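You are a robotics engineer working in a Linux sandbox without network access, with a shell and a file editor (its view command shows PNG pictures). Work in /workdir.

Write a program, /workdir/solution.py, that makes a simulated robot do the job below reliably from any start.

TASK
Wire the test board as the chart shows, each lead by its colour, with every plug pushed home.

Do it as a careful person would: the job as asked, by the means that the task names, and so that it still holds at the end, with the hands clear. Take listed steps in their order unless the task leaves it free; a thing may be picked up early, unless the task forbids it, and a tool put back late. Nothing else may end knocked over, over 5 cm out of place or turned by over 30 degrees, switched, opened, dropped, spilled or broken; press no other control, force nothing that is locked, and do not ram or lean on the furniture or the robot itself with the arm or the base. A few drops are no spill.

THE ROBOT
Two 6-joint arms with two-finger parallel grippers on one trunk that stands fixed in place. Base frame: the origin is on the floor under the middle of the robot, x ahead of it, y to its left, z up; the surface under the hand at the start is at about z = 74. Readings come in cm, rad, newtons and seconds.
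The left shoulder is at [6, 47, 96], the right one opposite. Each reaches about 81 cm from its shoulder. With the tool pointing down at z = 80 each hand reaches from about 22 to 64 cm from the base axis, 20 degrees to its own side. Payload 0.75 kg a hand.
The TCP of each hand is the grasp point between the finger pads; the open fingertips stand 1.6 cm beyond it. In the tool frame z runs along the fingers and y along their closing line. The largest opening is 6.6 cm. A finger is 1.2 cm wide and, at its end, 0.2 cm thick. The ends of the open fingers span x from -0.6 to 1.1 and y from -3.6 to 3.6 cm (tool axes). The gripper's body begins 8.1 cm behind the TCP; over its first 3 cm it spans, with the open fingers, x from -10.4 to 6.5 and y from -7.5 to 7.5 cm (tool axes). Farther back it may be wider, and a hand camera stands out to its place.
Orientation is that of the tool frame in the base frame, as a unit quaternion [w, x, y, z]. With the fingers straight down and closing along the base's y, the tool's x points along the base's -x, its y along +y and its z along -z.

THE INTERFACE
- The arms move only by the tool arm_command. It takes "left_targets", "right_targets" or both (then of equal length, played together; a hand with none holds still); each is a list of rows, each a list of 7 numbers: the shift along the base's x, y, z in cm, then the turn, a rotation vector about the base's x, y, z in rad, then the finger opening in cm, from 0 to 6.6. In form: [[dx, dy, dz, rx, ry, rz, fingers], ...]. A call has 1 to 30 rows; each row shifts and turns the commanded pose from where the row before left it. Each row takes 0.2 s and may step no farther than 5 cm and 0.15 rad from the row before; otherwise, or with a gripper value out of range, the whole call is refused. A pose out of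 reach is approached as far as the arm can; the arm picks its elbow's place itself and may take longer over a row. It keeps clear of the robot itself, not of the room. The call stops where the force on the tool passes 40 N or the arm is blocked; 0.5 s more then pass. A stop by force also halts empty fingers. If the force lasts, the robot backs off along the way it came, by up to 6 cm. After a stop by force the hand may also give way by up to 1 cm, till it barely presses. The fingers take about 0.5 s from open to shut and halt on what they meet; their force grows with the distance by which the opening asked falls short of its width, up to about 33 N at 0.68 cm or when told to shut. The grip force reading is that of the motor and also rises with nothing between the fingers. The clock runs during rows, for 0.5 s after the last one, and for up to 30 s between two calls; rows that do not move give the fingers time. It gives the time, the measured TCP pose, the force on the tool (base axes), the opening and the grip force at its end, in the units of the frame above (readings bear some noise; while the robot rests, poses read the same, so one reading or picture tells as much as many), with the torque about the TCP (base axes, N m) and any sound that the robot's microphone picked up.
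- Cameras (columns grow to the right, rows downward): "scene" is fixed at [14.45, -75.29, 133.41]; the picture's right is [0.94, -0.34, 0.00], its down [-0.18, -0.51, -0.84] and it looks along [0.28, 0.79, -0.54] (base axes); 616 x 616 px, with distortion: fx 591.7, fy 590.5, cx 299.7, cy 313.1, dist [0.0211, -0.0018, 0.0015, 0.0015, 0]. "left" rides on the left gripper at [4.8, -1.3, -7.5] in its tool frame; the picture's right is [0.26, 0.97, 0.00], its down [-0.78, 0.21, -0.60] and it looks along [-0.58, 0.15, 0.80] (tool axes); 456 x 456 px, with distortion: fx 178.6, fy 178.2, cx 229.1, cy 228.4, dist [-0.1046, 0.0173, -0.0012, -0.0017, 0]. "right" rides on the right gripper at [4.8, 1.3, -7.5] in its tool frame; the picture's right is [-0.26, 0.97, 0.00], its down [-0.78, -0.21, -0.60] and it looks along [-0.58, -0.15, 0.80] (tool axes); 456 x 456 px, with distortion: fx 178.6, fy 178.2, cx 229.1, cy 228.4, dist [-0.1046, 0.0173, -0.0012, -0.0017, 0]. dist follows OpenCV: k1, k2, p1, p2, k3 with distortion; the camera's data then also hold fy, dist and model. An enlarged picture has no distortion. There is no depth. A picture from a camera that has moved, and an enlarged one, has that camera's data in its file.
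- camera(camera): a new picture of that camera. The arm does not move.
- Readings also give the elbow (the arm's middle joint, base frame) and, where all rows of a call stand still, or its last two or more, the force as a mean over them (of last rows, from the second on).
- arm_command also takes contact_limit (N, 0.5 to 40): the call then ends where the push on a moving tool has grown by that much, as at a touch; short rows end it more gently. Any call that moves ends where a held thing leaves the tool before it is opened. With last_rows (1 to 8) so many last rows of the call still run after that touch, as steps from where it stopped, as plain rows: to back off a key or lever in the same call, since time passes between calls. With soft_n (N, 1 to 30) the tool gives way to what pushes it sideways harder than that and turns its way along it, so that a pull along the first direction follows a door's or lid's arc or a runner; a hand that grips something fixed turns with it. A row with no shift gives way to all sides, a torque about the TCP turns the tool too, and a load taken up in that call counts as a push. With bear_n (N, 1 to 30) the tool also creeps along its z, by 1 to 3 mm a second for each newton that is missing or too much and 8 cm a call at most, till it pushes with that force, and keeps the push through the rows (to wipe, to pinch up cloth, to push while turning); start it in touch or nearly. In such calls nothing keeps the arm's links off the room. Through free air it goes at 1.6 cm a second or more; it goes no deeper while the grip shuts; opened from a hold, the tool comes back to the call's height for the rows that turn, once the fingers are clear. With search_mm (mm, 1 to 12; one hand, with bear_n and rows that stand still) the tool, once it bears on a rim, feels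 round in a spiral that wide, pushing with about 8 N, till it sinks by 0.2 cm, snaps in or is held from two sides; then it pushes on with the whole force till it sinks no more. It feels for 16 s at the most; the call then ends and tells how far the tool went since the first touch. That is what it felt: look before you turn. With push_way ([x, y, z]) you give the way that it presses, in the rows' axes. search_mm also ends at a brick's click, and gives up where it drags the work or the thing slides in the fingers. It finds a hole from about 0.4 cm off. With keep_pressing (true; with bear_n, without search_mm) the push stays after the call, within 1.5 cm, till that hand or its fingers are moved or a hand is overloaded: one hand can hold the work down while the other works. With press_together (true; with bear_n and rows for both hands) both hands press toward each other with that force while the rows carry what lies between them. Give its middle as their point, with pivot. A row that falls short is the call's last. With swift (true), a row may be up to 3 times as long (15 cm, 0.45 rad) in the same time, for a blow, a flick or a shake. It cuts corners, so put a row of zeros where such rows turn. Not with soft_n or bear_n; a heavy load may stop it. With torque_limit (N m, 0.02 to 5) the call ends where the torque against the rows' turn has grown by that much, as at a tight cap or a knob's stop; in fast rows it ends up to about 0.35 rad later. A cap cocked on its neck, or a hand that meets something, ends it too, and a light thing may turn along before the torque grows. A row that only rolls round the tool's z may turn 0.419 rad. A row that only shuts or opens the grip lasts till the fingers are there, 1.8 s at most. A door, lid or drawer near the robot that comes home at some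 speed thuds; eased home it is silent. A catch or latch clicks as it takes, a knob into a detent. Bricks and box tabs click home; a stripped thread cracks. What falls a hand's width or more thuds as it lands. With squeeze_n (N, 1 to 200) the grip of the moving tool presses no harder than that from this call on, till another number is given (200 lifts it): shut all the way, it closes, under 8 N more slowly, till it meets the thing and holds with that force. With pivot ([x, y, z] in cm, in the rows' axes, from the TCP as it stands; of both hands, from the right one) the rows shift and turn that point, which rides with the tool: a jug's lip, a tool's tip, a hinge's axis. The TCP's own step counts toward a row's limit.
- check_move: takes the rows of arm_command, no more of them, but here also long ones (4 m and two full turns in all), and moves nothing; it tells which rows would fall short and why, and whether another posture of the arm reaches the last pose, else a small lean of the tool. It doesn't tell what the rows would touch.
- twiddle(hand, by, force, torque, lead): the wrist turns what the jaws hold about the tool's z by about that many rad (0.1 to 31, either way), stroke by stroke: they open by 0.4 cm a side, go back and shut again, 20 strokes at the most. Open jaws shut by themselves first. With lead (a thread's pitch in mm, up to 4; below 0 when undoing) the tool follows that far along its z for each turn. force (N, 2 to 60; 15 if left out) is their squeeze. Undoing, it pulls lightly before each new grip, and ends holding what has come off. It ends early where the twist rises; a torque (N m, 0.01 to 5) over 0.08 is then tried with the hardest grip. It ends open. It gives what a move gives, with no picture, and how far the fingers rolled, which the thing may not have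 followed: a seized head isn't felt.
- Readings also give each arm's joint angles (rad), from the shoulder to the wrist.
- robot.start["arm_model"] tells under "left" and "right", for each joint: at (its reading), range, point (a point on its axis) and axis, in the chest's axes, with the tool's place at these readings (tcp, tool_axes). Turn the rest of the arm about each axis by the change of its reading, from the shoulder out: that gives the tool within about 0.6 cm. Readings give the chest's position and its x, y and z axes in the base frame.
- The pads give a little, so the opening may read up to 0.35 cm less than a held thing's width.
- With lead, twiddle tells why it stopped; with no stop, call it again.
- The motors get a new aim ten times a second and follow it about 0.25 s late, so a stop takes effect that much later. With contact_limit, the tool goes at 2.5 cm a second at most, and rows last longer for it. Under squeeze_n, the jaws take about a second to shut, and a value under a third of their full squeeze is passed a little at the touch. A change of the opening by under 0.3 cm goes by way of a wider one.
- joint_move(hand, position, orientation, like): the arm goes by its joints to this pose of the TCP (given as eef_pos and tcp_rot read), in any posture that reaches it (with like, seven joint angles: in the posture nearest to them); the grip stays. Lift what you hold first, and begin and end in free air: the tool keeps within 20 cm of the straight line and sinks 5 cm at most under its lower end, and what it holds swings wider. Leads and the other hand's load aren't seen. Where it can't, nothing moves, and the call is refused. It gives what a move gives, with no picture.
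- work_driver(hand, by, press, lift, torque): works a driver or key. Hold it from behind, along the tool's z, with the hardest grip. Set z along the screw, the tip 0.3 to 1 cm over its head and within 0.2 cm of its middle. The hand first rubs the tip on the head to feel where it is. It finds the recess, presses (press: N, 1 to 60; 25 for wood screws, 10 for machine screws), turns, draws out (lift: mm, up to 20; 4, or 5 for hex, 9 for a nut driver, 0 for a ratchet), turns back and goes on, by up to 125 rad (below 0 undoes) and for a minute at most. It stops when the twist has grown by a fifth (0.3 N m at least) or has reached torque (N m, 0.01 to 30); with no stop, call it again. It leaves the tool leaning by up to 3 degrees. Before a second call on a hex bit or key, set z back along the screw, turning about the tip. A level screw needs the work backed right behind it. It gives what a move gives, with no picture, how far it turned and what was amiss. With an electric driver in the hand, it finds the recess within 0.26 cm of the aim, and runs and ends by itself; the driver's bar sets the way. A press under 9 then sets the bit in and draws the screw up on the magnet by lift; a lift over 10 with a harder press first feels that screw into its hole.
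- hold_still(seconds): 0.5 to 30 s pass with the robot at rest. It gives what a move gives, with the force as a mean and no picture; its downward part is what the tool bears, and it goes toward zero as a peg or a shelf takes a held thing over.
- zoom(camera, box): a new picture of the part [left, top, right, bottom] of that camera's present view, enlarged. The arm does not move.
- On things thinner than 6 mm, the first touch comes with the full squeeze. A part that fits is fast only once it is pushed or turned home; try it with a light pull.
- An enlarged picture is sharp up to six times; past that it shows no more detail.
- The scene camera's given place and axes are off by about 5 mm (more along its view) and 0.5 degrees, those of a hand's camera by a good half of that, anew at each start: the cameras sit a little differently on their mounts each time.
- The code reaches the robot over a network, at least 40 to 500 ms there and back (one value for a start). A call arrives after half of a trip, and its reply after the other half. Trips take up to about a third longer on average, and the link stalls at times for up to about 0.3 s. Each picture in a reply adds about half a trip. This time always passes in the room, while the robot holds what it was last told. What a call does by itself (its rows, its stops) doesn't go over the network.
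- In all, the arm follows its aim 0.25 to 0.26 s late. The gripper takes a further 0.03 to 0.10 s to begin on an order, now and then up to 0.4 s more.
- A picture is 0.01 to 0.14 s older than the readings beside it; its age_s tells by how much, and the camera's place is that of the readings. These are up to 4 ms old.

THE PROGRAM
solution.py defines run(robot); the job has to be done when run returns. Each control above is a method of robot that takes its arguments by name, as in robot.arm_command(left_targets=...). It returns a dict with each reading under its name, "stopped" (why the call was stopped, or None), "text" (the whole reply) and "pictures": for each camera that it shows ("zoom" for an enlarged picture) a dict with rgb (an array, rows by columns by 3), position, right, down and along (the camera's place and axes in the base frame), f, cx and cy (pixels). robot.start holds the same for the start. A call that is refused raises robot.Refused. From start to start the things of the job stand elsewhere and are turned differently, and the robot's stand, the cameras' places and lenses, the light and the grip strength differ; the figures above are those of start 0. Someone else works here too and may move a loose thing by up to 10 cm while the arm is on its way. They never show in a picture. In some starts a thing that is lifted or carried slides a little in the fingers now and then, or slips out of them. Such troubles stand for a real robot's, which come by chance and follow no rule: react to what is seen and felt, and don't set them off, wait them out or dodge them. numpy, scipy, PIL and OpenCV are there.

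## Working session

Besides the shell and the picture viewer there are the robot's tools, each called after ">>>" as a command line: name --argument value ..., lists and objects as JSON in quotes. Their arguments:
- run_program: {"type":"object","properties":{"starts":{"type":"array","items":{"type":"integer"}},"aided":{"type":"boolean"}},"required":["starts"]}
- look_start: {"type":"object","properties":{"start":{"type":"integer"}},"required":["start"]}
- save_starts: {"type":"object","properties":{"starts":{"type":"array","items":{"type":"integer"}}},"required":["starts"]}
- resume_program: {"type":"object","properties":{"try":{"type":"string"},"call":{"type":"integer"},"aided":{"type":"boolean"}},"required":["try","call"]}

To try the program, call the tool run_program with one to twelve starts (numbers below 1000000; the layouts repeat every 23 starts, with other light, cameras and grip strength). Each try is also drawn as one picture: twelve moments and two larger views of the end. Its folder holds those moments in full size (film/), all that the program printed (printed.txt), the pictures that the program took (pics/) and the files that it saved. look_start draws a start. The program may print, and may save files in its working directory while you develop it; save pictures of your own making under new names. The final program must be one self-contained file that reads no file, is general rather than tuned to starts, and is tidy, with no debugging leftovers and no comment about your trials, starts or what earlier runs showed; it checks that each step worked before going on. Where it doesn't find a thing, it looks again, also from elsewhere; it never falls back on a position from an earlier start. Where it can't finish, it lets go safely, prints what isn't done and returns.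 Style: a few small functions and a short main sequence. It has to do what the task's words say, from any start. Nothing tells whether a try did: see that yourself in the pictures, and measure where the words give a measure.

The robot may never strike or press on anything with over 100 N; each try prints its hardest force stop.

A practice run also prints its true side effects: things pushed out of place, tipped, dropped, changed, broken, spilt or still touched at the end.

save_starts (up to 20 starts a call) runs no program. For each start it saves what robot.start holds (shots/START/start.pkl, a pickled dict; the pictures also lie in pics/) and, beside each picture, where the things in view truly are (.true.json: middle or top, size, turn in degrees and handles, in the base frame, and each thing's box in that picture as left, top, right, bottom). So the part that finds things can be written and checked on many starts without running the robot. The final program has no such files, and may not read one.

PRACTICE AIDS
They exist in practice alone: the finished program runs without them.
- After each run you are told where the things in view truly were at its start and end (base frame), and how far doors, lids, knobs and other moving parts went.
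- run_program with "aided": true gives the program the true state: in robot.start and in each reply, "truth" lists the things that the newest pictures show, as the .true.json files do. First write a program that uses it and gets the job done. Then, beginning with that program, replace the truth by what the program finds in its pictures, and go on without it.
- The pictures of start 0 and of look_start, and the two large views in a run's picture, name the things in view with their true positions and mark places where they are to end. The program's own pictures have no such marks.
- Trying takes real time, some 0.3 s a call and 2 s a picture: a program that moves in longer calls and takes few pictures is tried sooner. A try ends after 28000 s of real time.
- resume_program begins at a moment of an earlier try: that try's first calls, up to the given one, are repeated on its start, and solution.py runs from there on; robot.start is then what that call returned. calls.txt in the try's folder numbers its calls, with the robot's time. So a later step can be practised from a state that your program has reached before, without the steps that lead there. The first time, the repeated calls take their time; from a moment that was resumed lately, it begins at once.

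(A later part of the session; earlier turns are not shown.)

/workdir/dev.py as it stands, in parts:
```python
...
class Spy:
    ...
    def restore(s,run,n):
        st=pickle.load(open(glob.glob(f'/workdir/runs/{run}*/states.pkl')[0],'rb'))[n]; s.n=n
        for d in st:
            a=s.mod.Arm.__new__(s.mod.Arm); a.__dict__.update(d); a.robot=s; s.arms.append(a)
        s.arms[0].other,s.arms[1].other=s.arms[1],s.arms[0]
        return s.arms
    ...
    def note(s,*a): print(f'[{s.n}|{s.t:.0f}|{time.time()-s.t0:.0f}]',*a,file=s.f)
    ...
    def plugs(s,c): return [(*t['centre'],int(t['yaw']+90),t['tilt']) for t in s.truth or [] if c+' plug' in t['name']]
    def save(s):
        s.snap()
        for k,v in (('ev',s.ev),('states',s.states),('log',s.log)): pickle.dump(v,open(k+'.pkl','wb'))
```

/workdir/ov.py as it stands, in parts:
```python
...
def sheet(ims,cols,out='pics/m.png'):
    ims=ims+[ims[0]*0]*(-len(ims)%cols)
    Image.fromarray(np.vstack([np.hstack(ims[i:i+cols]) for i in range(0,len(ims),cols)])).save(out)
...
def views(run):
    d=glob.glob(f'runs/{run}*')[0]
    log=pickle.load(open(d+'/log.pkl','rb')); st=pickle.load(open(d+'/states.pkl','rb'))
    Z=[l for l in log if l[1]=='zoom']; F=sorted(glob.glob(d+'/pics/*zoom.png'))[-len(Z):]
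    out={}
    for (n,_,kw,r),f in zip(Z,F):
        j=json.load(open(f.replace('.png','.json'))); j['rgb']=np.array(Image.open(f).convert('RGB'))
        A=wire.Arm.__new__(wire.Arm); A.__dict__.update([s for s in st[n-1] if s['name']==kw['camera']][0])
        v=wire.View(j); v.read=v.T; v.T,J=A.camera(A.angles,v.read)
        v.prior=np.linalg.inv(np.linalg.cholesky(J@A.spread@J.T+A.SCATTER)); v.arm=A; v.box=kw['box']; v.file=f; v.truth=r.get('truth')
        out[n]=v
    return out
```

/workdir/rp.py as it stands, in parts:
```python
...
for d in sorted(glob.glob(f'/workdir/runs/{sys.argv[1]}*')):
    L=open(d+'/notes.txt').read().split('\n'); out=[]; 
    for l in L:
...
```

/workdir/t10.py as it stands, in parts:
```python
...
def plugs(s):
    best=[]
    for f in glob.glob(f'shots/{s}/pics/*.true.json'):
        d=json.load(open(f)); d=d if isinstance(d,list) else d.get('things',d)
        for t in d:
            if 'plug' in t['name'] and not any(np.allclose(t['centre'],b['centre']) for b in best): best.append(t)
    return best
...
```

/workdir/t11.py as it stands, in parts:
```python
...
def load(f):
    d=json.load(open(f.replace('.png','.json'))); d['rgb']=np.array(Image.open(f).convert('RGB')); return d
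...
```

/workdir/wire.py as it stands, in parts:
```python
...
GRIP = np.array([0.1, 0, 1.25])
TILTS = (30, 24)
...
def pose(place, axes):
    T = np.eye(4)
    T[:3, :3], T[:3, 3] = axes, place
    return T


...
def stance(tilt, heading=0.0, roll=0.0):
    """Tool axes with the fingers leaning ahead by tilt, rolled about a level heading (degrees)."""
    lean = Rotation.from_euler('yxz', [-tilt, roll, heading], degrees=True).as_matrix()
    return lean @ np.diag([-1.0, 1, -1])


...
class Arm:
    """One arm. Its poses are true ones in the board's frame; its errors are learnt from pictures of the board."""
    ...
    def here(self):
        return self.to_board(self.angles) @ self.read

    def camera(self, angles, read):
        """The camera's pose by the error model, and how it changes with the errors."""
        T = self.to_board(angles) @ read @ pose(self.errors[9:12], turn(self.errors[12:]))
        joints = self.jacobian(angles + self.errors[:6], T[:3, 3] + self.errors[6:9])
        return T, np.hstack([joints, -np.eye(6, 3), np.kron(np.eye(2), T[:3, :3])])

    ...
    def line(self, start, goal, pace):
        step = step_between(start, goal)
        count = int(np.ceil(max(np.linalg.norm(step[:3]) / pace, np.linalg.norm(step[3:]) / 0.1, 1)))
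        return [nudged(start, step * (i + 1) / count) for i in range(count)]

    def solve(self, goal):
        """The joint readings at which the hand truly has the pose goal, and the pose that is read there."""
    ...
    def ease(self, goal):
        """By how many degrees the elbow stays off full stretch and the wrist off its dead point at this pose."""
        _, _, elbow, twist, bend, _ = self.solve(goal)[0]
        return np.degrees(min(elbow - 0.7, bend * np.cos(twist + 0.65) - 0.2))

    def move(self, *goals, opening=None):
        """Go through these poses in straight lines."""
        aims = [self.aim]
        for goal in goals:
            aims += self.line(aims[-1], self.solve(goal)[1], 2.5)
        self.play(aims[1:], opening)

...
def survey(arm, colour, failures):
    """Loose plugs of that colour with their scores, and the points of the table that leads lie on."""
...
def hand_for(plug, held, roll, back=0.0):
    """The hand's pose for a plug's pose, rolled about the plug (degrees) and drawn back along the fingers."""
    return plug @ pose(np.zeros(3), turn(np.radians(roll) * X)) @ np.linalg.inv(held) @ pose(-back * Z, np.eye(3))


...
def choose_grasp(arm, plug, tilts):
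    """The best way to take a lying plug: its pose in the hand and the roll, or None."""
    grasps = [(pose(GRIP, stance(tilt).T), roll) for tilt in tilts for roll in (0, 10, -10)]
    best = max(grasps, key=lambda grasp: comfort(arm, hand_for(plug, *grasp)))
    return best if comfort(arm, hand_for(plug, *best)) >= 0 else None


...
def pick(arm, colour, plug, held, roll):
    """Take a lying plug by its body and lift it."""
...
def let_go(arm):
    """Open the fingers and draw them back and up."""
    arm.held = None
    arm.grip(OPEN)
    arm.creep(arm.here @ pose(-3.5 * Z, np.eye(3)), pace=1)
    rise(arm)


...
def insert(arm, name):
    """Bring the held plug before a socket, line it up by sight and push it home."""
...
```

```bash
cd /workdir; python3 rp.py 017 | cut -c1-230
```

```text
017_start0 calls 394 t 573 wall 1081 min sight 132 
  36 orange [-13.83  -1.41] 4 0.0 L.96 L.89 g1.32 h.74/29 r0 h.76/26 o.0 h.75/25 o.0 h.68/24 o.83 OK(1.07 16.1) 
  70 orange [-15.42   7.33] VALVE 0.0 L.86 L.93 g1.32 h.82/30 r0 h.78/27 o.89 h.77/27 o.78 h.76/26 o.71 OK(0.96 10.4) 
  106 green [-11.35  -6.8 ] 1 0.0 L.95 L.94 g1.33 h.79/29 SPOT right [-13.  -2.] 0.0 0  
  129 green [-13.45  -2.03] 1 0.0 L.95 L.93 g1.43 h.76/30 r0 h.72/30 o.0 h.72/30 o.88 h.7/28 o.75 OK(1.03 20.2) TROUBLE@174 no loose green plug is in sight 
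  177 green [ -9.8  -15.83] GUARD 0.3125 L.91 L.88 g1.33 h.47/29 SPOT right [-13.  -2.] 0.0 0  
  200 green [-14.42  -7.45] GUARD 2.0 L.64 L.66 g1.34 h.69/26 r0 h.73/20 o.78 h.74/20 o.81 h.7/19 o.74 OK(1.09 14.5) 
  235 purple [-6.64 28.18] EYE 0.3125 L.88 L.9 g1.35 h.77/22 r0 h.75/22 o.8 h.82/22 o.75 h.72/22 o.59 OK(1.02 17.7) 
  270 purple [-11.06  20.46] 2 0.0 L.93 L.93 g1.3 h.76/29 r-10 h.65/29 o.0 h.57/28 o.0 h.66/28 o.25 OK(0.68 7.6) 
  303 white [-13.72 -32.27] LAMP 0.0 L.88 L.98 g1.4 h.74/23 r-10 h.78/22 o.89 h.8/22 o.91 h.74/23 o.79 OK(0.89 7.7) 
  337 white [ -9.95 -21.78] 3 0.0 L.93 L.93 g1.32 h.73/23 r0 h.61/22 o.98 h.68/21 o.0 h.76/21 o.0 OK(0.97 22.8) 
  S:p.88/0.02 S:g.72/-0.06 S:g.73/0.12 S:p.66/-0.1 S:w.72/-0.07 S:o.77/0.1 S:o.83/-0.06 S:w.83/-0.14
017_start12 calls 529 t 836 wall 1631 min sight 145 
  36 orange [-7.22  4.05] 4 0.0 L.84 L.88 g1.32 h.74/29 r0 h.73/29 o.92 h.66/29 o.0 h.74/28 o.77 OK(1.03 13.9) 
  70 orange [-6.47 12.52] VALVE 0.0625 L.88 L.86 g1.38 h.71/29 SPOT left [-11.   4.] 0.0 0 0 
  93 orange [-11.1    4.12] VALVE 0.9375 L.94 L.91 g1.38 h.76/29 r0 h.74/29 o.75 h.75/29 o.78 h.73/29 o.68 OK(0.88 9.9) 
  128 green [ -9.69 -13.83] 1 0.8125 L.83 L.82 g1.38 h.75/26 SPOT right [-17.  -2.] 0.0 0  
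  151 green [-16.52  -1.42] 1 0.0 L.95 L.92 g1.41 h.86/23 r-10 h.78/24 o.0 h.74/23 o.0 h.74/23 o.94 OK(1.0 10.2) 
  184 green [-8.31 -0.17] GUARD 1.1875 L.84 L.85 g1.45 h.79/20 r0 h.34/14 TROUBLE@199 the plug is not seen between the fingers 
  209 green [-12.27  18.2 ] GUARD 0.0 L.95 L.97 g1.32 h.82/30 r0 h.74/29 o.89 h.76/30 o.79 h.76/29 o.68 OK(0.88 9.2) 
  243 purple [-19.95  16.65] EYE 0.0 L.86 L.89 g1.45 h.81/29 r0 h.74/28 o.86 h.75/29 o.78 h.73/29 o.68 OK(0.97 8.3) 
  278 purple [-15.32  19.73] 2 0.0 L.89 L.91 g1.35 h.86/30 r-17 h.56/29 o.0 h.6/28 o.0 h.64/28 o.85 OK(0.76 7.0) 
  311 white [-13.42 -19.25] LAMP 0.0 L.89 L.89 g1.39 h.77/23 r0 h.74/22 o.57 h.76/23 o.81 h.74/23 o.77 OK(0.98 13.8) 
  345 white [ -8.43 -27.39] 3 0.3125 L.86 L.89 g1.39 h.8/4 SPOT right [-11. -20.] 0.0 0  
  366 white [-10.84 -20.62] 3 0.0 L.8 L.82 g1.37 h.81/3 SPOT right [-15. -18.] 0.0 0  
  387 white [-14.63 -18.54] 3 0.0 L.81 L.78 g1.35 h.71/4 SPOT right [-19. -16.] 0.0 0  
  408 white [-18.3  -16.27] 3 0.0 L.77 L.76 g1.39 h.78/4 SPOT right [-23. -14.] 0.0 0  
  429 white [-22.47 -14.12] 3 0.0 L.8 L.81 g1.36 h.78/4 SPOT right [-17. -14.] 0.0 0  
  S:p.78/-0.2 S:g.72/-0.09 S:g.8/-0.19 S:p.74/-0.03 S:o.71/0.07 S:o.8/-0.29 S:w.77/-0.17 
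  473 white [-16.64 -14.18] 3 0.0 L.88 L.89 g1.38 h.73/23 r0 h.64/22 o.0 h.73/22 o.0 h.78/22 o.0 OK(0.9 10.2) 
  S:p.73/-0.23 S:g.78/-0.16 S:g.69/-0.3 S:p.74/-0.09 S:w.75/-0.11 S:o.74/0.05 S:o.8/-0.29 S:w.81/-0.2
017_start14 calls 640 t 1038 wall 1828 min sight 151 
  36 orange [-5.08  6.47] 4 0.0 L.91 L.88 g1.36 h.82/30 r0 h.72/30 o.81 h.72/30 o.0 h.72/29 o.79 OK(0.84 8.4) 
  70 orange [-7.02 14.7 ] VALVE 0.0 L.95 L.95 g1.35 h.77/30 SPOT left [-11.   4.] 0.0 0 0 
  93 orange [-11.1    3.88] VALVE 0.0625 L.78 L.88 g1.35 h.76/29 r0 h.78/28 o.88 h.77/29 o.76 h.74/28 o.69 OK(1.04 15.6) 
  129 green [-14.63   0.96] 1 0.0 L.9 L.92 g1.38 h.67/4 SPOT left [-19.   2.] 0.0 0 0 
  150 green [-18.97   3.13] 1 0.0 L.96 L.94 g1.34 h.76/29 r0 h.84/29 o.0 h.79/29 o.94 h.76/28 o.75 OK(1.09 10.8) 
  183 green [-5.97  5.88] GUARD 1.25 L.68 L.73 g1.32 h.64/30 r0 TROUBLE@196 the left arm stopped: stopped in row 6 (left hand): the force on the tool passed its limit at 4 
  206 green [-15.26  14.29] GUARD 1.6875 L.99 L.97 g1.35 h.84/27 r0 h.83/26 o.9 h.88/27 o.89 h.82/27 o.77 OK(1.09 15.8) 
  241 purple [-11.29  26.5 ] EYE 0.25 L.93 L.92 g1.39 h.89/22 r0 h.85/22 o.96 h.85/22 o.92 h.84/22 o.8 OK(0.85 7.7) 
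  275 purple [-6.2  34.66] 2 2.75 L.98 L.97 g1.39 h.89/23 r-17 h.7/23 o.0 h.72/23 o.0 h.9/22 o.79 OK(1.13 13.3) 
  309 white [ -8.31 -21.67] LAMP 0.0 L.95 L.95 g1.33 h.76/29 r-10 h.78/29 o.82 h.7/29 o.79 h.68/29 o.62 OK(0.7 8.2) 
  343 white [ -5.2  -14.41] 3 1.75 TROUBLE@345 the white plug has moved 
  361 white [ -5.2  -14.41] 3 1.0 TROUBLE@364 the white plug has moved 
  380 white [ -5.22 -14.48] 3 0.375 TROUBLE@383 the white plug has moved 
  399 white [ -5.22 -14.48] 3 0.5 TROUBLE@402 the white plug has moved 
  418 white [ -5.2  -14.41] 3 0.875 TROUBLE@421 the white plug has moved 
  S:p.85/-0.02 S:g.85/-0.17 S:g.13/-0.03 S:p.76/-0.13 S:o.8/0.11 S:o.81/-0.17 S:w.82/-0.12 
  450 green [-8.1  16.66] 1 1.1875 L.24 L.2 g0.02 TROUBLE@459 the fingers did not close on the green plug alone 
  464 green [-6.78 17.42] 1 1.125 L.46 L.82 g0.0 TROUBLE@473 the fingers did not close on the green plug alone 
  478 green [-5.78 17.67] 1 0.0625 TROUBLE@478 the green plug lies out of reach 
  491 green [-5.78 17.67] 1 0.0625 TROUBLE@491 the green plug lies out of reach 
  505 green [-5.91 17.55] 1 0.0625 TROUBLE@505 the green plug lies out of reach 
  519 green [-5.91 17.55] 1 0.125 TROUBLE@519 the green plug lies out of reach 
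  521 white [ -5.2  -14.41] 3 2.0625 TROUBLE@523 the white plug has moved 
  539 white [ -5.2  -14.41] 3 1.5625 TROUBLE@542 the white plug has moved 
  558 white [ -5.22 -14.35] 3 1.375 TROUBLE@561 the white plug has moved 
  577 white [ -5.22 -14.48] 3 1.4375 TROUBLE@580 the white plug has moved 
  596 white [ -5.2  -14.41] 3 1.625 TROUBLE@599 the white plug has moved 
  615 white [ -5.22 -14.48] 3 1.375 TROUBLE@618 the white plug has moved 
  S:p.87/-0.03 S:g.87/-0.18 S:p.72/-0.11 S:o.81/0.09 S:o.75/-0.13 S:w.83/-0.13
017_start16 calls 707 t 1323 wall 2529 min sight 135 
  36 orange [-8.33  9.41] 4 0.1875 L.85 L.85 g1.33 h.72/29 SPOT left [-13.   6.] 0.0 0 0 
  59 orange [-13.08   5.78] 4 0.125 L.91 L.88 g1.41 h.84/29 r0 h.76/29 o.0 h.7/29 o.0 h.72/29 o.79 OK(0.93 11.8) 
  100 orange [-5.52 16.7 ] VALVE 0.0 L.95 L.91 g1.34 h.77/30 SPOT left [-23.  -8.] 0.0 -10 
  122 orange [-22.54  -7.87] VALVE 0.0 L.66 L.76 g1.43 h.82/29 r0 h.82/29 o.84 h.78/30 o.84 h.8/29 o.75 OK(1.09 15.8) 
  157 green [-8.84 -2.1 ] 1 0.0 L.83 L.93 g1.4 h.86/29 r0 h.76/30 o.0 h.75/30 o.88 h.78/29 o.77 OK(0.94 7.6) 
  198 green [ -7.1 -10.8] GUARD 2.625 L.82 L.83 g1.34 h.81/22 SPOT right [-11.   0.] 0.0 0  
  220 green [-10.64   0.33] GUARD 0.875 L.84 L.86 g1.32 h.76/24 r0 h.76/24 o.7 h.75/24 o.59 h.72/24 o.74 OK(1.0 20.7) 
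  255 purple [-25.67  10.56] 2 0.0 L.94 L.97 g1.3 h.76/30 r-17 h.58/29 o.0 h.55/29 o.0 h.64/29 o.75 OK(0.71 7.3) 
  288 purple [-11.66  15.3 ] EYE 1.125 TROUBLE@290 the purple plug has moved 
  297 purple [-11.66  14.8 ] EYE 1.0 TROUBLE@299 the purple plug has moved 
  315 purple [-11.66  14.8 ] EYE 1.0625 TROUBLE@318 the purple plug has moved 
  334 purple [-14.97   5.57] EYE 1.1875 TROUBLE@337 the purple plug has moved 
  353 purple [-11.66  14.8 ] EYE 1.0625 TROUBLE@356 the purple plug has moved 
  362 white [ -8.53 -14.05] 3 0.0 L.97 L.98 g1.3 h.78/30 r0 h.62/29 o.0 h.59/29 o.0 h.59/29 o.83 OK(0.76 8.1) 
  396 white [-14.83 -12.69] LAMP 0.0 L.95 L.96 g1.36 h.81/29 r-10 h.83/29 o.9 h.74/28 o.78 h.68/29 o.71 OK(0.9 9.9) 
  S:g.69/-0.25 S:g.81/0.07 S:p.78/0.04 S:w.7/-0.07 S:o.73/0.06 S:o.16/0.29 S:w.83/-0.22 
  464 orange [-10.25   3.73] VALVE 2.3125 TROUBLE@466 the orange plug has moved 
  483 orange [-13.14   1.21] VALVE 1.5 TROUBLE@486 the orange plug has moved 
  502 orange [-10.25   3.73] VALVE 2.375 TROUBLE@504 the orange plug has moved 
  521 orange [-10.25   3.6 ] VALVE 2.375 TROUBLE@523 the orange plug has moved 
  540 orange [-10.25   3.6 ] VALVE 2.5 TROUBLE@542 the orange plug has moved 
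  559 orange [-10.25   3.73] VALVE 2.3125 TROUBLE@561 the orange plug has moved 
  566 purple [-12.09  11.3 ] EYE 1.875 L.79 L.71 g0.29 TROUBLE@575 the fingers did not close on the purple plug alone 
  580 purple [-11.54  10.81] EYE 0.75 L.95 L.83 g0.0 TROUBLE@589 the fingers did not close on the purple plug alone 
  605 purple [-12.17  11.69] EYE 0.0625 L.89 L.76 g0.0 TROUBLE@615 the fingers did not close on the purple plug alone 
  631 purple [-12.12  11.71] EYE 0.125 L.57 L.55 g1.4 h.55/23 SPOT left [-13.  18.] 0.0 0 0 
  653 purple [-13.55  19.2 ] EYE 3.625 L.84 L.8 g1.33 h.42/30 r0 h.65/25 o.67 h.67/25 o.85 h.65/25 o.43 OK(1.06 15.5) 
  S:p.8/-0.21 S:g.49/-0.24 S:g.66/0.01 S:p.76/0.11 S:w.64/-0.07 S:o.18/-0.29 S:w.82/-0.22
017_start17 calls 709 t 1302 wall 2242 min sight 146 
  36 orange [-11.39   8.55] 4 0.25 L.9 L.97 g1.35 h.82/29 SPOT left [-11.   4.] 0.0 0 0 
  59 orange [-11.2    3.78] 4 0.0 L.86 L.95 g1.33 h.65/29 r0 h.59/29 o.25 h.58/29 o.58 h.59/28 o.54 OK(1.0 13.8) 
  93 orange [-4.58 14.97] VALVE 0.0 L.95 L.95 g1.33 h.74/30 SPOT left [-11.   6.] 0.0 0 0 
  116 orange [-11.1    6.12] VALVE 0.1875 L.74 L.9 g1.32 h.69/27 r0 h.67/26 o.35 h.66/26 o.54 h.64/26 o.5 OK(0.92 10.3) 
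  151 green [-5.35 -2.25] 1 0.0 L.91 L.95 g1.35 h.79/30 r0 h.8/30 o.0 h.74/30 o.0 h.78/29 o.81 OK(0.77 7.3) 
  191 green [ -4.85 -10.7 ] GUARD 0.125 L.79 L.96 g1.3 h.73/29 SPOT right [-15.   0.] 0.0 0  
  213 green [-15.35  -3.5 ] GUARD 1.75 L.83 L.82 g1.34 h.67/22 r0 h.61/21 o.03 h.57/21 o.59 h.59/21 o.8 OK(0.94 8.0) 
  246 purple [-23.71  17.25] EYE 0.0 L.52 L.58 g0.0 TROUBLE@256 the fingers did not close on the purple plug alone 
  261 purple [-6.58 28.58] EYE 0.0 TROUBLE@261 the purple plug lies out of reach 
  263 purple [-6.58 28.58] EYE 0.0 TROUBLE@263 the purple plug lies out of reach 
  267 purple [-23.81  17.29] EYE 0.0 L.52 L.59 g0.0 TROUBLE@278 the fingers did not close on the purple plug alone 
  291 purple [-23.58  17.5 ] EYE 0.125 TROUBLE@295 the purple plug has moved 
  297 purple [-6.49 27.92] EYE 0.0 TROUBLE@297 the purple plug lies out of reach 
  300 white [-12.64 -25.05] LAMP 0.0 L.87 L.88 g1.38 h.62/23 r0 h.59/22 o.42 h.62/23 o.51 h.63/23 o.47 OK(0.9 12.7) 
  335 white [ -7.64 -33.42] 3 1.375 TROUBLE@335 the white plug lies out of reach 
  348 white [ -6.77 -32.67] 3 1.125 TROUBLE@348 the white plug lies out of reach 
  362 white [ -6.89 -32.8 ] 3 1.25 TROUBLE@362 the white plug lies out of reach 
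  376 white [ -6.89 -32.8 ] 3 1.3125 TROUBLE@376 the white plug lies out of reach 
  390 white [ -6.77 -32.67] 3 1.3125 TROUBLE@390 the white plug lies out of reach 
  S:g.0/0. S:g.0/0. S:o.11/-0.33 S:o.2/0.19 S:w.74/-0.07 
  408 orange [-5.47 -2.38] 4 0.0 L.87 L.88 g1.39 h.74/29 SPOT left [-15.  -2.] 0.0 0 0 
  435 orange [-13.49  -2.28] 4 0.875 L.93 L.94 g1.33 h.66/29 r0 h.59/29 o.33 h.6/29 o.62 h.6/29 o.54 OK(0.95 8.4) 
  468 orange [-18.72  -9.8 ] VALVE 0.0 L.81 L.96 g1.35 h.66/30 r0 h.66/30 o.42 h.67/30 o.56 h.69/30 o.38 OK(0.84 12.2) TROUBLE@515 no loose green plug is in sight TROUBLE@529 no loose green plug is in sight TROUBLE@543 no loose gr
  588 purple [-9.82 35.65] EYE 0.0 TROUBLE@590 the purple plug has moved 
  592 purple [-9.82 35.53] EYE 0.0 TROUBLE@594 the purple plug has moved 
  598 purple [-9.82 35.4 ] EYE 0.0 TROUBLE@600 the purple plug has moved 
  609 purple [-17.2   -2.33] 2 0.0 TROUBLE@612 the purple plug has moved 
  621 purple [-17.2   -2.33] 2 0.0 TROUBLE@624 the purple plug has moved 
  633 purple [-17.2   -2.33] 2 0.0 TROUBLE@636 the purple plug has moved 
  641 white [ -6.92 -32.88] 3 1.3125 L.84 L.88 TROUBLE@650 the right arm stopped: stopped in row 4 (right hand): the held thing left the tool; the command 
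  666 white [ -5.92 -32.75] 3 1.4375 L.87 L.86 g1.32 h.53/23 r0 h.47/22 o.35 h.47/22 o.5 h.51/22 o.54 OK(0.82 17.8) 
  S:w.7/-0.11 S:o.81/0.06 S:o.87/-0.1 S:w.75/-0.07
017_start4 calls 465 t 937 wall 1420 min sight 134 
  36 orange [-12.59   5.15] 4 0.0 L.86 L.86 g1.32 h.75/30 r0 h.66/30 o.0 h.64/30 o.0 h.69/29 o.79 OK(0.85 8.6) 
  69 orange [-11.37  12.28] VALVE 0.0 L.84 L.82 g1.34 h.78/29 r0 h.74/30 o.79 h.7/30 o.79 h.72/29 o.67 OK(1.05 13.2) 
  105 green [-13.23   3.03] 1 0.0 L.92 L.91 g1.42 h.76/4 SPOT left [-19.   4.] 0.0 0 0 
  126 green [-18.63   4.21] 1 0.0 L.97 L.97 g1.35 h.76/23 r0 h.71/23 o.0 h.69/23 o.0 h.73/22 o.0 OK(0.89 4.8) 
  159 green [-7.26 -2.46] GUARD 0.4375 TROUBLE@162 the green plug has moved TROUBLE@179 no loose green plug is in sight TROUBLE@193 no loose green plug is in sight TROUBLE@207 no loose green plug is in sight 
  210 purple [-9.17 27.  ] EYE 0.125 L.97 L.93 g1.4 h.8/23 r0 h.81/22 o.93 h.81/22 o.84 h.78/22 o.5 OK(0.95 10.5) 
  244 purple [-12.89  19.05] 2 0.0 L.98 L.94 g1.37 h.85/22 r-17 h.58/23 o.0 h.7/22 o.88 h.8/22 o.94 OK(0.85 8.7) 
  278 white [ -9.47 -25.85] LAMP 0.0625 L.86 L.91 g1.34 h.71/23 r0 h.72/23 o.72 h.7/22 o.79 h.68/22 o.69 OK(0.81 6.0) 
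  313 white [-11.31 -17.58] 3 0.0 L.89 L.91 g1.35 h.73/23 r0 h.55/22 o.0 h.74/22 o.83 h.74/22 o.0 OK(0.85 16.8) 
  S:p.86/-0.1 S:g.78/0.08 S:p.77/-0.1 S:w.69/-0.13 S:o.76/0.1 S:o.74/-0.31 S:w.78/-0.22 
  374 green [-3.45 -1.61] GUARD 0.0 TROUBLE@374 the green plug lies out of reach 
  387 green [-3.28 -1.38] GUARD 0.0 TROUBLE@387 the green plug lies out of reach 
  401 green [-3.2  -1.36] GUARD 0.0 TROUBLE@401 the green plug lies out of reach 
  415 green [-3.08 -1.23] GUARD 0.0 TROUBLE@415 the green plug lies out of reach 
  429 green [-3.28 -1.51] GUARD 0.0 TROUBLE@429 the green plug lies out of reach 
  443 green [-3.28 -1.51] GUARD 0.0 TROUBLE@443 the green plug lies out of reach 
  S:p.86/-0.09 S:g.78/0.05 S:p.76/-0.05 S:w.62/-0.13 S:o.69/0.12 S:o.7/-0.34 S:w.82/-0.26
```

View /workdir/runs/017_start17/film.png

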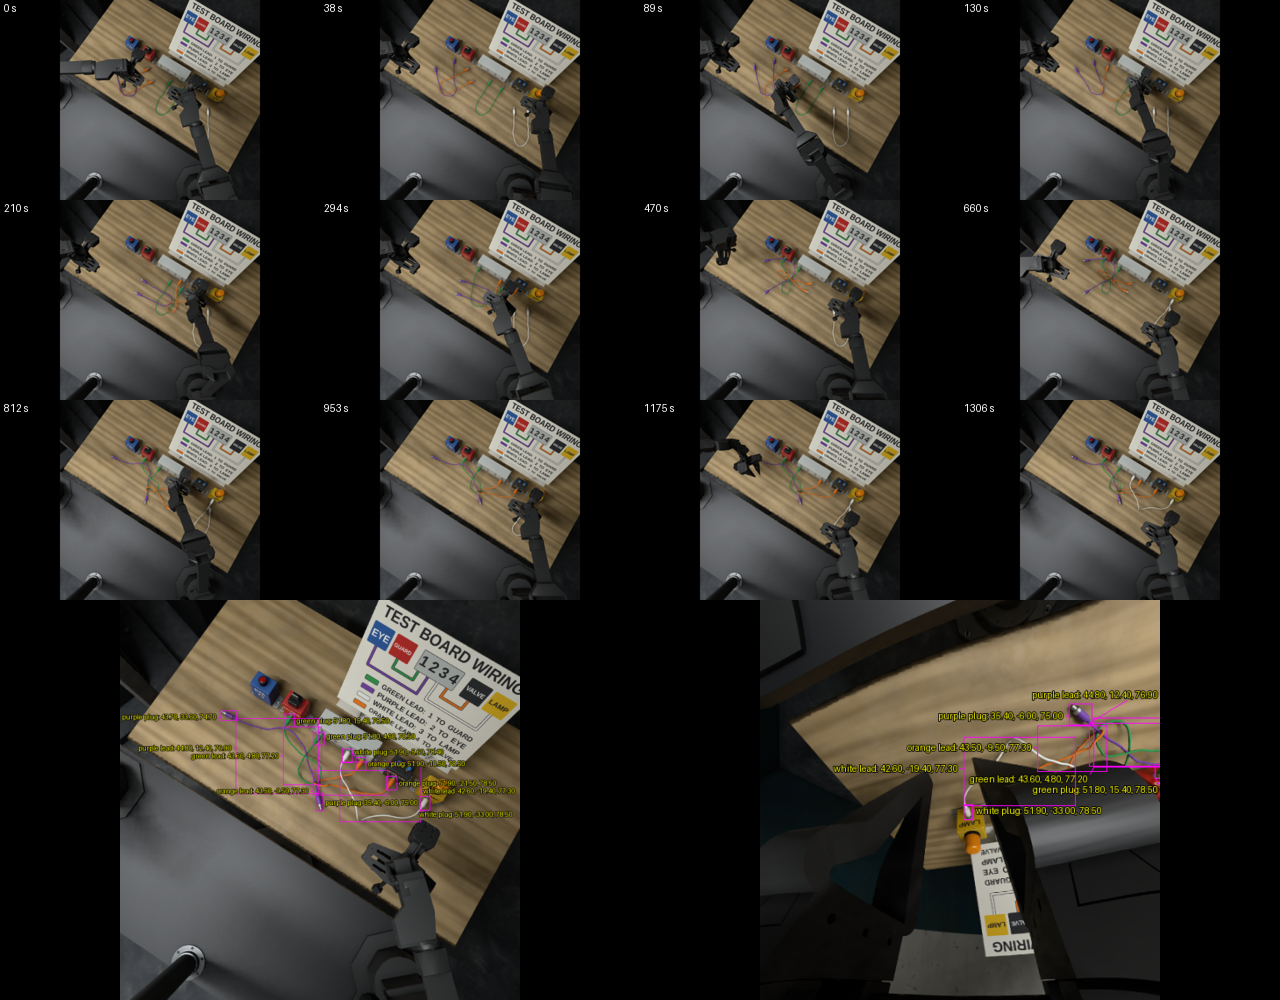

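```bash
cd /workdir; cat > sv.py <<'E'
import sys,pickle,glob,re,numpy as np
from ov import *
from wire import *
# ortho views of all surveys before a choice
run=sys.argv[1]; V=views(run); d=glob.glob(f'runs/{run}*')[0]
ch=[(int(m.group(1)),m.group(2)) for m in re.finditer(r'\[(\d+)\|\d+\|\d+\] chosen (.*)',open(d+'/notes.txt').read())]
calls=[int(a) for a in sys.argv[2].split(',')] if len(sys.argv)>2 else [c for c,_ in ch][:12]
ims=[]
for n in calls:
    n=max(m for m in V if m<=n); v=V[n]
    im=np.ascontiguousarray(np.clip(255*(v.rgb/255.)**0.8,0,255).astype(np.uint8)[::-1,::-1][70:]); cv2.putText(im,f'{n} '+dict(ch).get(n,''),(3,380),0,0.5,(255,255,255),1); ims.append(cv2.resize(im,None,fx=.85,fy=.85,interpolation=cv2.INTER_AREA))
sheet(ims,4)
E
python3 sv.py 017_start17 36,93,116,151,191,213,246,261,291,300,335,408
```

```text
(no output)
```

View /workdir/pics/m.png

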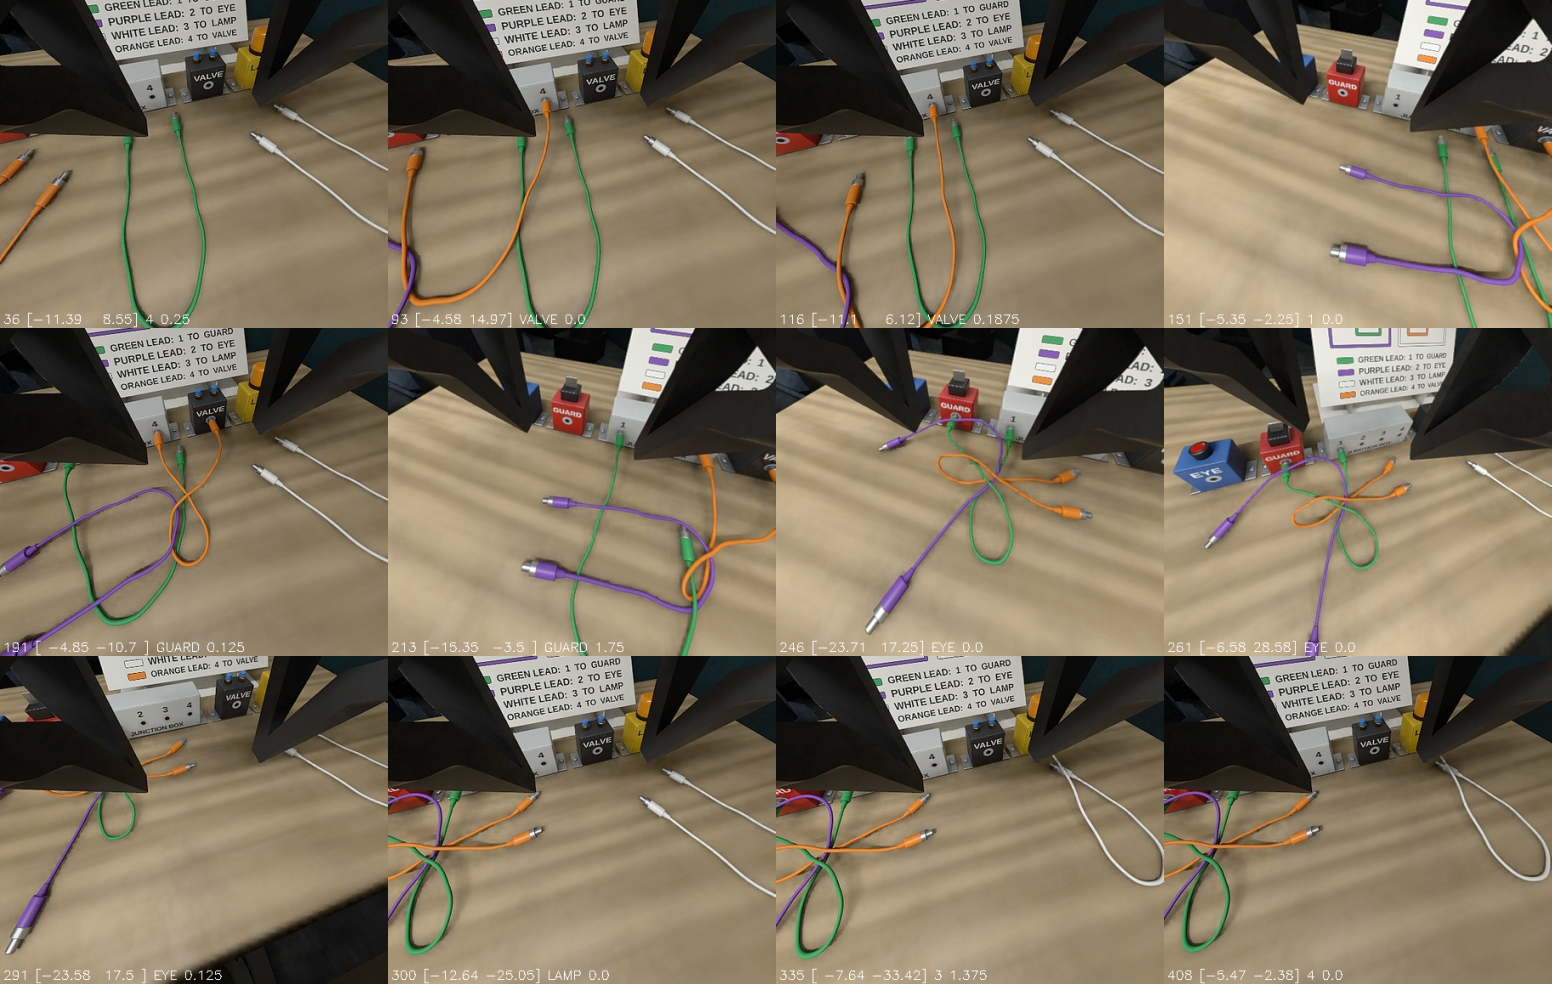

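```bash
cd /workdir; cat > lay.py <<'E'
import json,glob,numpy as np,cv2
from PIL import Image
ims=[]
C={'green':(0,160,0),'purple':(140,0,200),'white':(90,90,90),'orange':(255,120,0)}
for s in range(23):
    T={}
    for f in glob.glob(f'shots/{s}/pics/*.true.json'):
        for t in json.load(open(f))['things']: T[(t['name'],tuple(t['centre']))]=t
    im=np.full((130,300,3),255,np.uint8); P=lambda p:(int(150-p[1]*3.6),int((56-p[0])*3.4))
    for y in (30,18.5,7.5,2.5,-2.5,-7.5,-18.5,-30): cv2.circle(im,P((54,y-3)),2,(0,0,0),-1)
    z={}
    for t in T.values():
        c=t['name'].split()[0]
        if 'lead' in t['name']:
            k=t['corners']; cv2.polylines(im,[np.array([P(p) for p in k])],True,C[c],1,cv2.LINE_AA); z[c[0]]=t['centre'][2]
        if 'plug' in t['name']:
            h=np.radians(t['yaw']+90); d=2.7*np.array([np.cos(h),np.sin(h)]); p=np.array(t['centre'][:2]); cv2.line(im,P(p-d),P(p+d),C[c],4,cv2.LINE_AA)
    cv2.putText(im,f'{s} '+' '.join(f'{k}{v-74:.1f}' for k,v in z.items() if v>74.3),(2,126),0,.4,(255,0,0)); im[:,-1]=0; im[-1]=0; ims.append(im)
import ov; ov.sheet(ims,5,'pics/lay.png')
E
python3 lay.py; python3 - <<'E'
import ov,numpy as np,cv2,subprocess
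from PIL import Image
out=[]
for run,calls in (('017_start14','36,129,183,206'),('017_start14','275,343,450,478'),('017_start16','36,157,255,288'),('017_start4','36,105,159,374')):
    subprocess.run(['python3','sv.py',run,calls]); out.append(np.array(Image.open('pics/m.png')))
Image.fromarray(np.vstack(out)).save('pics/m.png')
E
```

```text
(no output)
```

View /workdir/pics/lay.png

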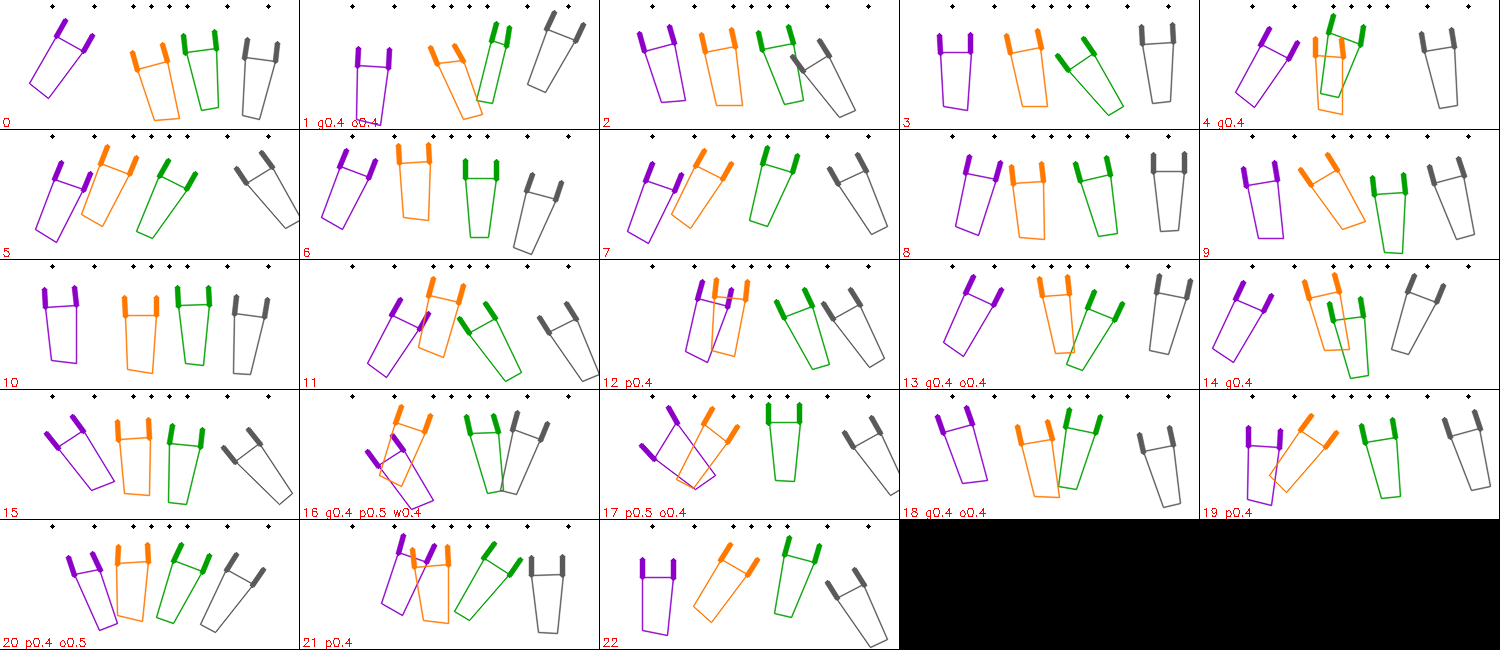

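View /workdir/pics/m.png

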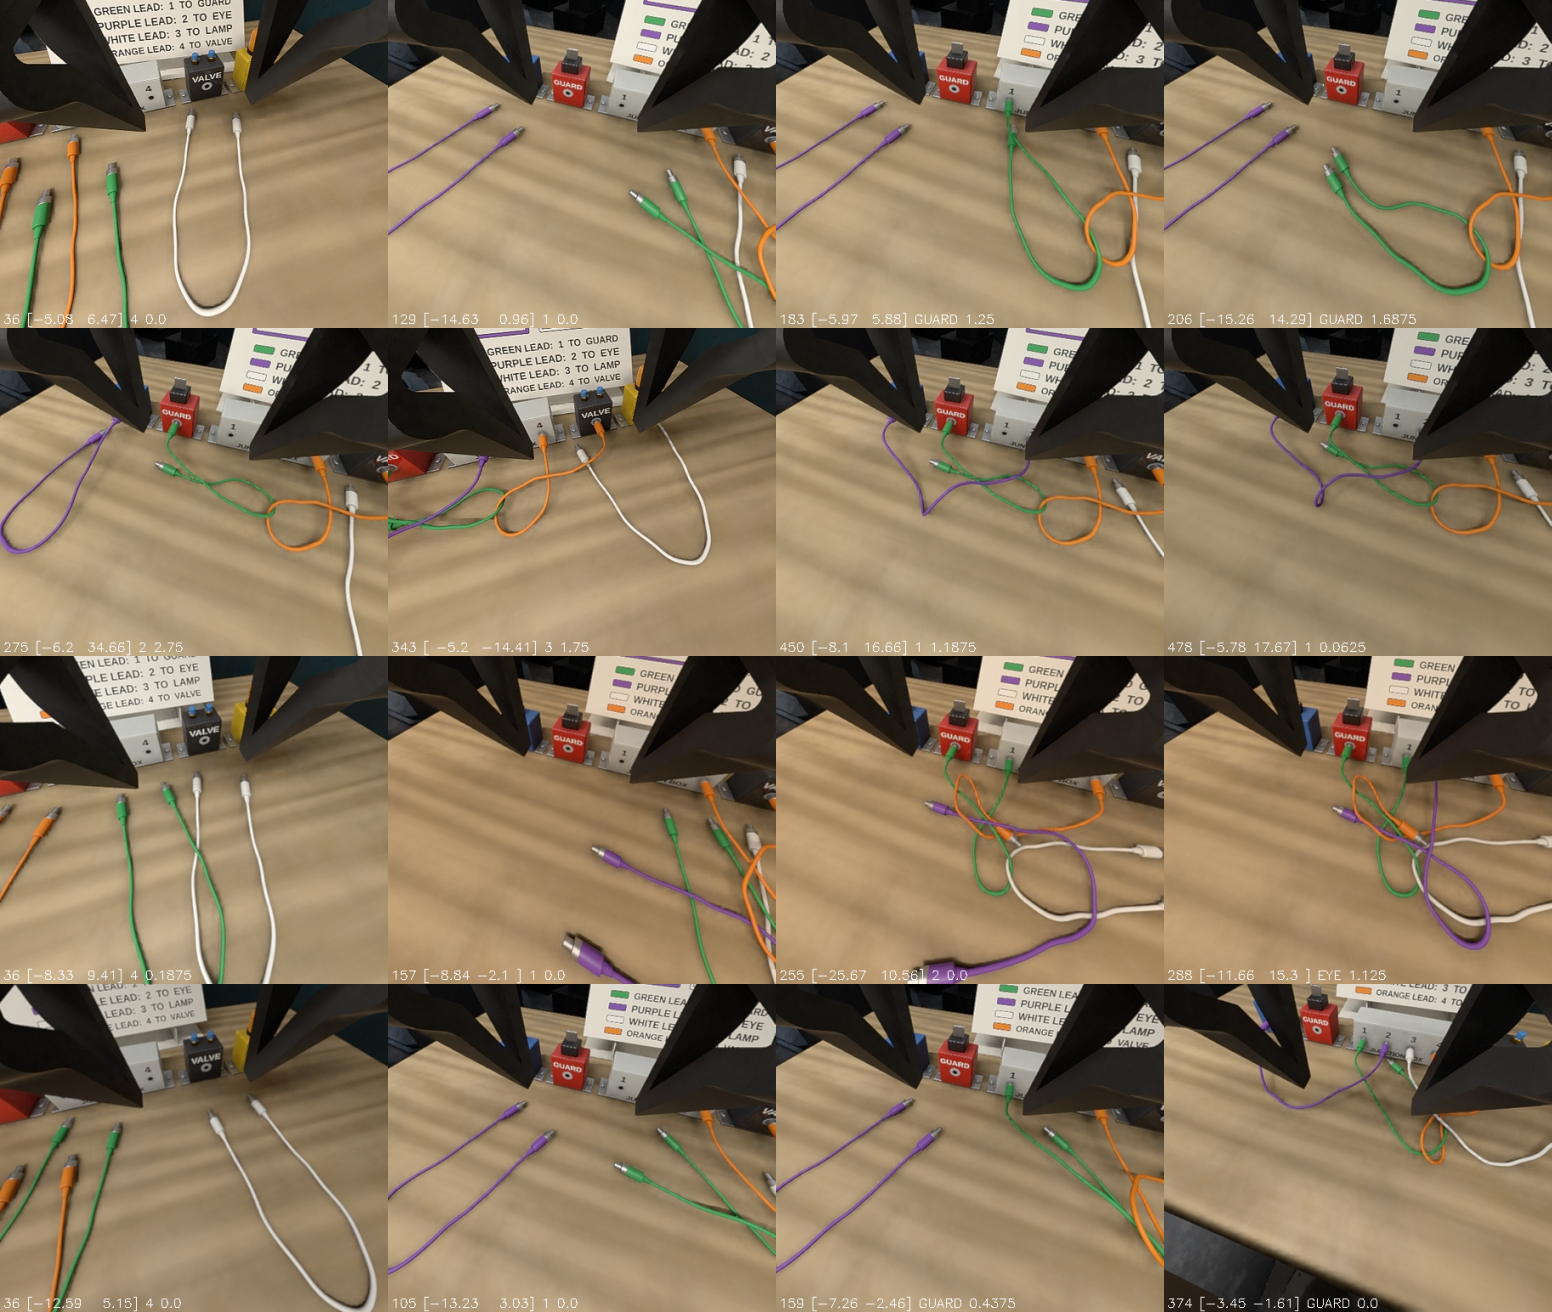

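```bash
cd /workdir; head -40 runs/017_start17/calls.txt | cut -c1-100 | tail -9; python3 - <<'E'
import pickle,numpy as np,wire,time
from wire import *
np.set_printoptions(precision=0,suppress=True,linewidth=220)
st=pickle.load(open('shots/3/start.pkl','rb'))
class R: start=st
A=Arm(R,'left'); A.errors=A.errors.copy(); A.errors[6:9]=[54,0,74]
for x,y,z in [(-8,20,50),(-8,0,50),(-8,5,50),(-20,0,50),(-20,25,50),(-20,25,30),(-22,10,30),(-22,30,20),(-5,10,55),(-14,-5,50)]:
    for r in (0,-15):
        g=hand_for(pose([x,y,z],np.eye(3)),pose(GRIP,stance(30).T),r); print((x,y,z),r,np.degrees(A.solve(g)[0]),round(A.ease(g)),end='   ')
    print()
E
cat > solution.py <<'E'
import sys; sys.path.insert(0,'/workdir')
import wire, dev
from wire import *
def run(robot):
    robot=dev.Spy(robot,wire)
    try: main(robot)
    finally: robot.save()
def main(robot):
    L,R=robot.restore('017_start17',34)
    def shot(c,*a):
        robot.camera(camera='scene'); robot.note(*a,robot.plugs(c))
    def job(A,c,yl,y1,sel):
        F=survey(A,c,[]); plug=max(F[:2],key=lambda f:sel*f[0][1,3])[0]
        pick(A,c,plug,*choose_grasp(A,plug,TILTS+(15,)))
        at=lambda x,y,z:hand_for(pose([x,y,z],np.eye(3)),A.held,0)
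        x,y,_=(A.here@A.held)[:3,3]
        A.move(at(-14,y,25)); shot(c,'25')
        A.move(at(-14,y,38)); shot(c,'38')
        A.move(at(-14,y,51)); shot(c,'51')
        A.move(at(-6,yl,51)); shot(c,'over')
        for i in range(3):
            robot.hold_still(seconds=0.5); shot(c,'wait')
        A.move(at(-6,yl,44)); shot(c,'44')
        A.move(at(-13,yl,37)); shot(c,'37')
        A.move(at(-21,yl,30)); shot(c,'30')
        A.move(at(-21,y1,20)); shot(c,'20')
        A.move(at(-9,y1,7.5)); shot(c,'7')
    job(L,'purple',22,30,-1)
    insert(L,'EYE'); let_go(L); shot('purple','end')
E
```

```text
32 40.1 s zoom
33 42.1 s arm_command
34 42.3 s zoom
35 44.3 s arm_command
36 44.5 s zoom
37 48.3 s arm_command
38 52.0 s arm_command
39 52.1 s zoom
40 54.5 s arm_command
(-8, 20, 50) 0 [ 42.  34.  17. -23. 120.  26.] -23   (-8, 20, 50) -15 [37. 14. 38. -7. 95. 38.] -2   
(-8, 0, 50) 0 [  57.  100.   17. -137.  152.  -84.] -37   (-8, 0, 50) -15 [ 55.  85.  17. -96. 167. -40.] -23   
(-8, 5, 50) 0 [  55.   92.   17. -125.  155.  -74.] -23   (-8, 5, 50) -15 [ 52.  78.  17. -60. 166.  -7.] -23   
(-20, 0, 50) 0 [  69.   92.   17. -124.  150.  -59.] -23   (-20, 0, 50) -15 [ 68.  71.  17. -59. 155.  10.] -23   
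(-20, 25, 50) 0 [ 51.  -6.  64. -23. 101.  42.] 24   (-20, 25, 50) -15 [ 45. -14.  73. -11.  89.  46.] 33   
(-20, 25, 30) 0 [ 51. -14. 112. -26.  65.  59.] 52   (-20, 25, 30) -15 [ 45. -21. 119. -14.  51.  54.] 35   
(-22, 10, 30) 0 [ 67.   8.  86. -28.  75.  72.] 46   (-22, 10, 30) -15 [ 64.   0.  98. -24.  58.  77.] 45   
(-22, 30, 20) 0 [ 48. -18. 136. -31.  46.  66.] 34   (-22, 30, 20) -15 [ 38. -24. 142. -15.  31.  53.] 17   
(-5, 10, 55) 0 [  49.   92.   17. -140.  153.  -96.] -46   (-5, 10, 55) -15 [ 45.  75.  17. -98. 172. -51.] -23   
(-14, -5, 50) 0 [  65.  104.   17. -141.  148.  -81.] -47   (-14, -5, 50) -15 [  63.   89.   17. -109.  163.  -46.] -23   
```

>>> resume_program --try "017_start17" --call 34 --aided true

```text
start 17: the program ran to its end; ended at 119 s after 62 calls; force stops 0; side effects: none; picture: runs/018_start17/film.png
truly, at the start (base frame, cm): green lead middle [36.5, -9.8, 74.3]; green plug middle [48.9, -5.2, 74.7], turned -89.0 degrees; green plug middle [49.0, -13.8, 74.7], turned -89.0 degrees; purple lead middle [34.0, 16.6, 74.5]; purple plug middle [37.6, 28.4, 74.7], turned -46.0 degrees; purple plug middle [48.5, 21.4, 74.7], turned -62.0 degrees; white lead middle [32.7, -37.5, 74.3]; white plug middle [41.3, -27.5, 74.7], turned -60.0 degrees; white plug middle [45.6, -35.0, 74.7], turned -60.0 degrees; orange lead middle [34.8, 14.6, 74.4]; orange plug middle [48.2, 11.6, 74.7], turned -116.0 degrees; orange plug middle [42.9, 4.9, 74.7], turned -121.0 degrees; wiring chart middle [74.3, -14.8, 90.3], turned -91.0 degrees
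truly, at the end (base frame, cm): green lead middle [36.5, -9.8, 74.3]; green plug middle [48.9, -5.2, 74.7], turned -89.0 degrees; green plug middle [49.0, -13.8, 74.7], turned -89.0 degrees; purple lead middle [38.8, 29.1, 75.2]; purple plug middle [32.0, 18.4, 75.2], turned 149.0 degrees; purple plug middle [51.9, 27.0, 78.5], turned -90.0 degrees; white lead middle [32.7, -37.5, 74.3]; white plug middle [41.3, -27.5, 74.7], turned -60.0 degrees; white plug middle [45.6, -35.0, 74.7], turned -60.0 degrees; orange lead middle [37.5, 17.0, 74.4]; orange plug middle [45.7, 8.9, 74.7], turned 62.0 degrees; orange plug middle [40.1, 5.5, 74.8], turned -1.0 degrees
```

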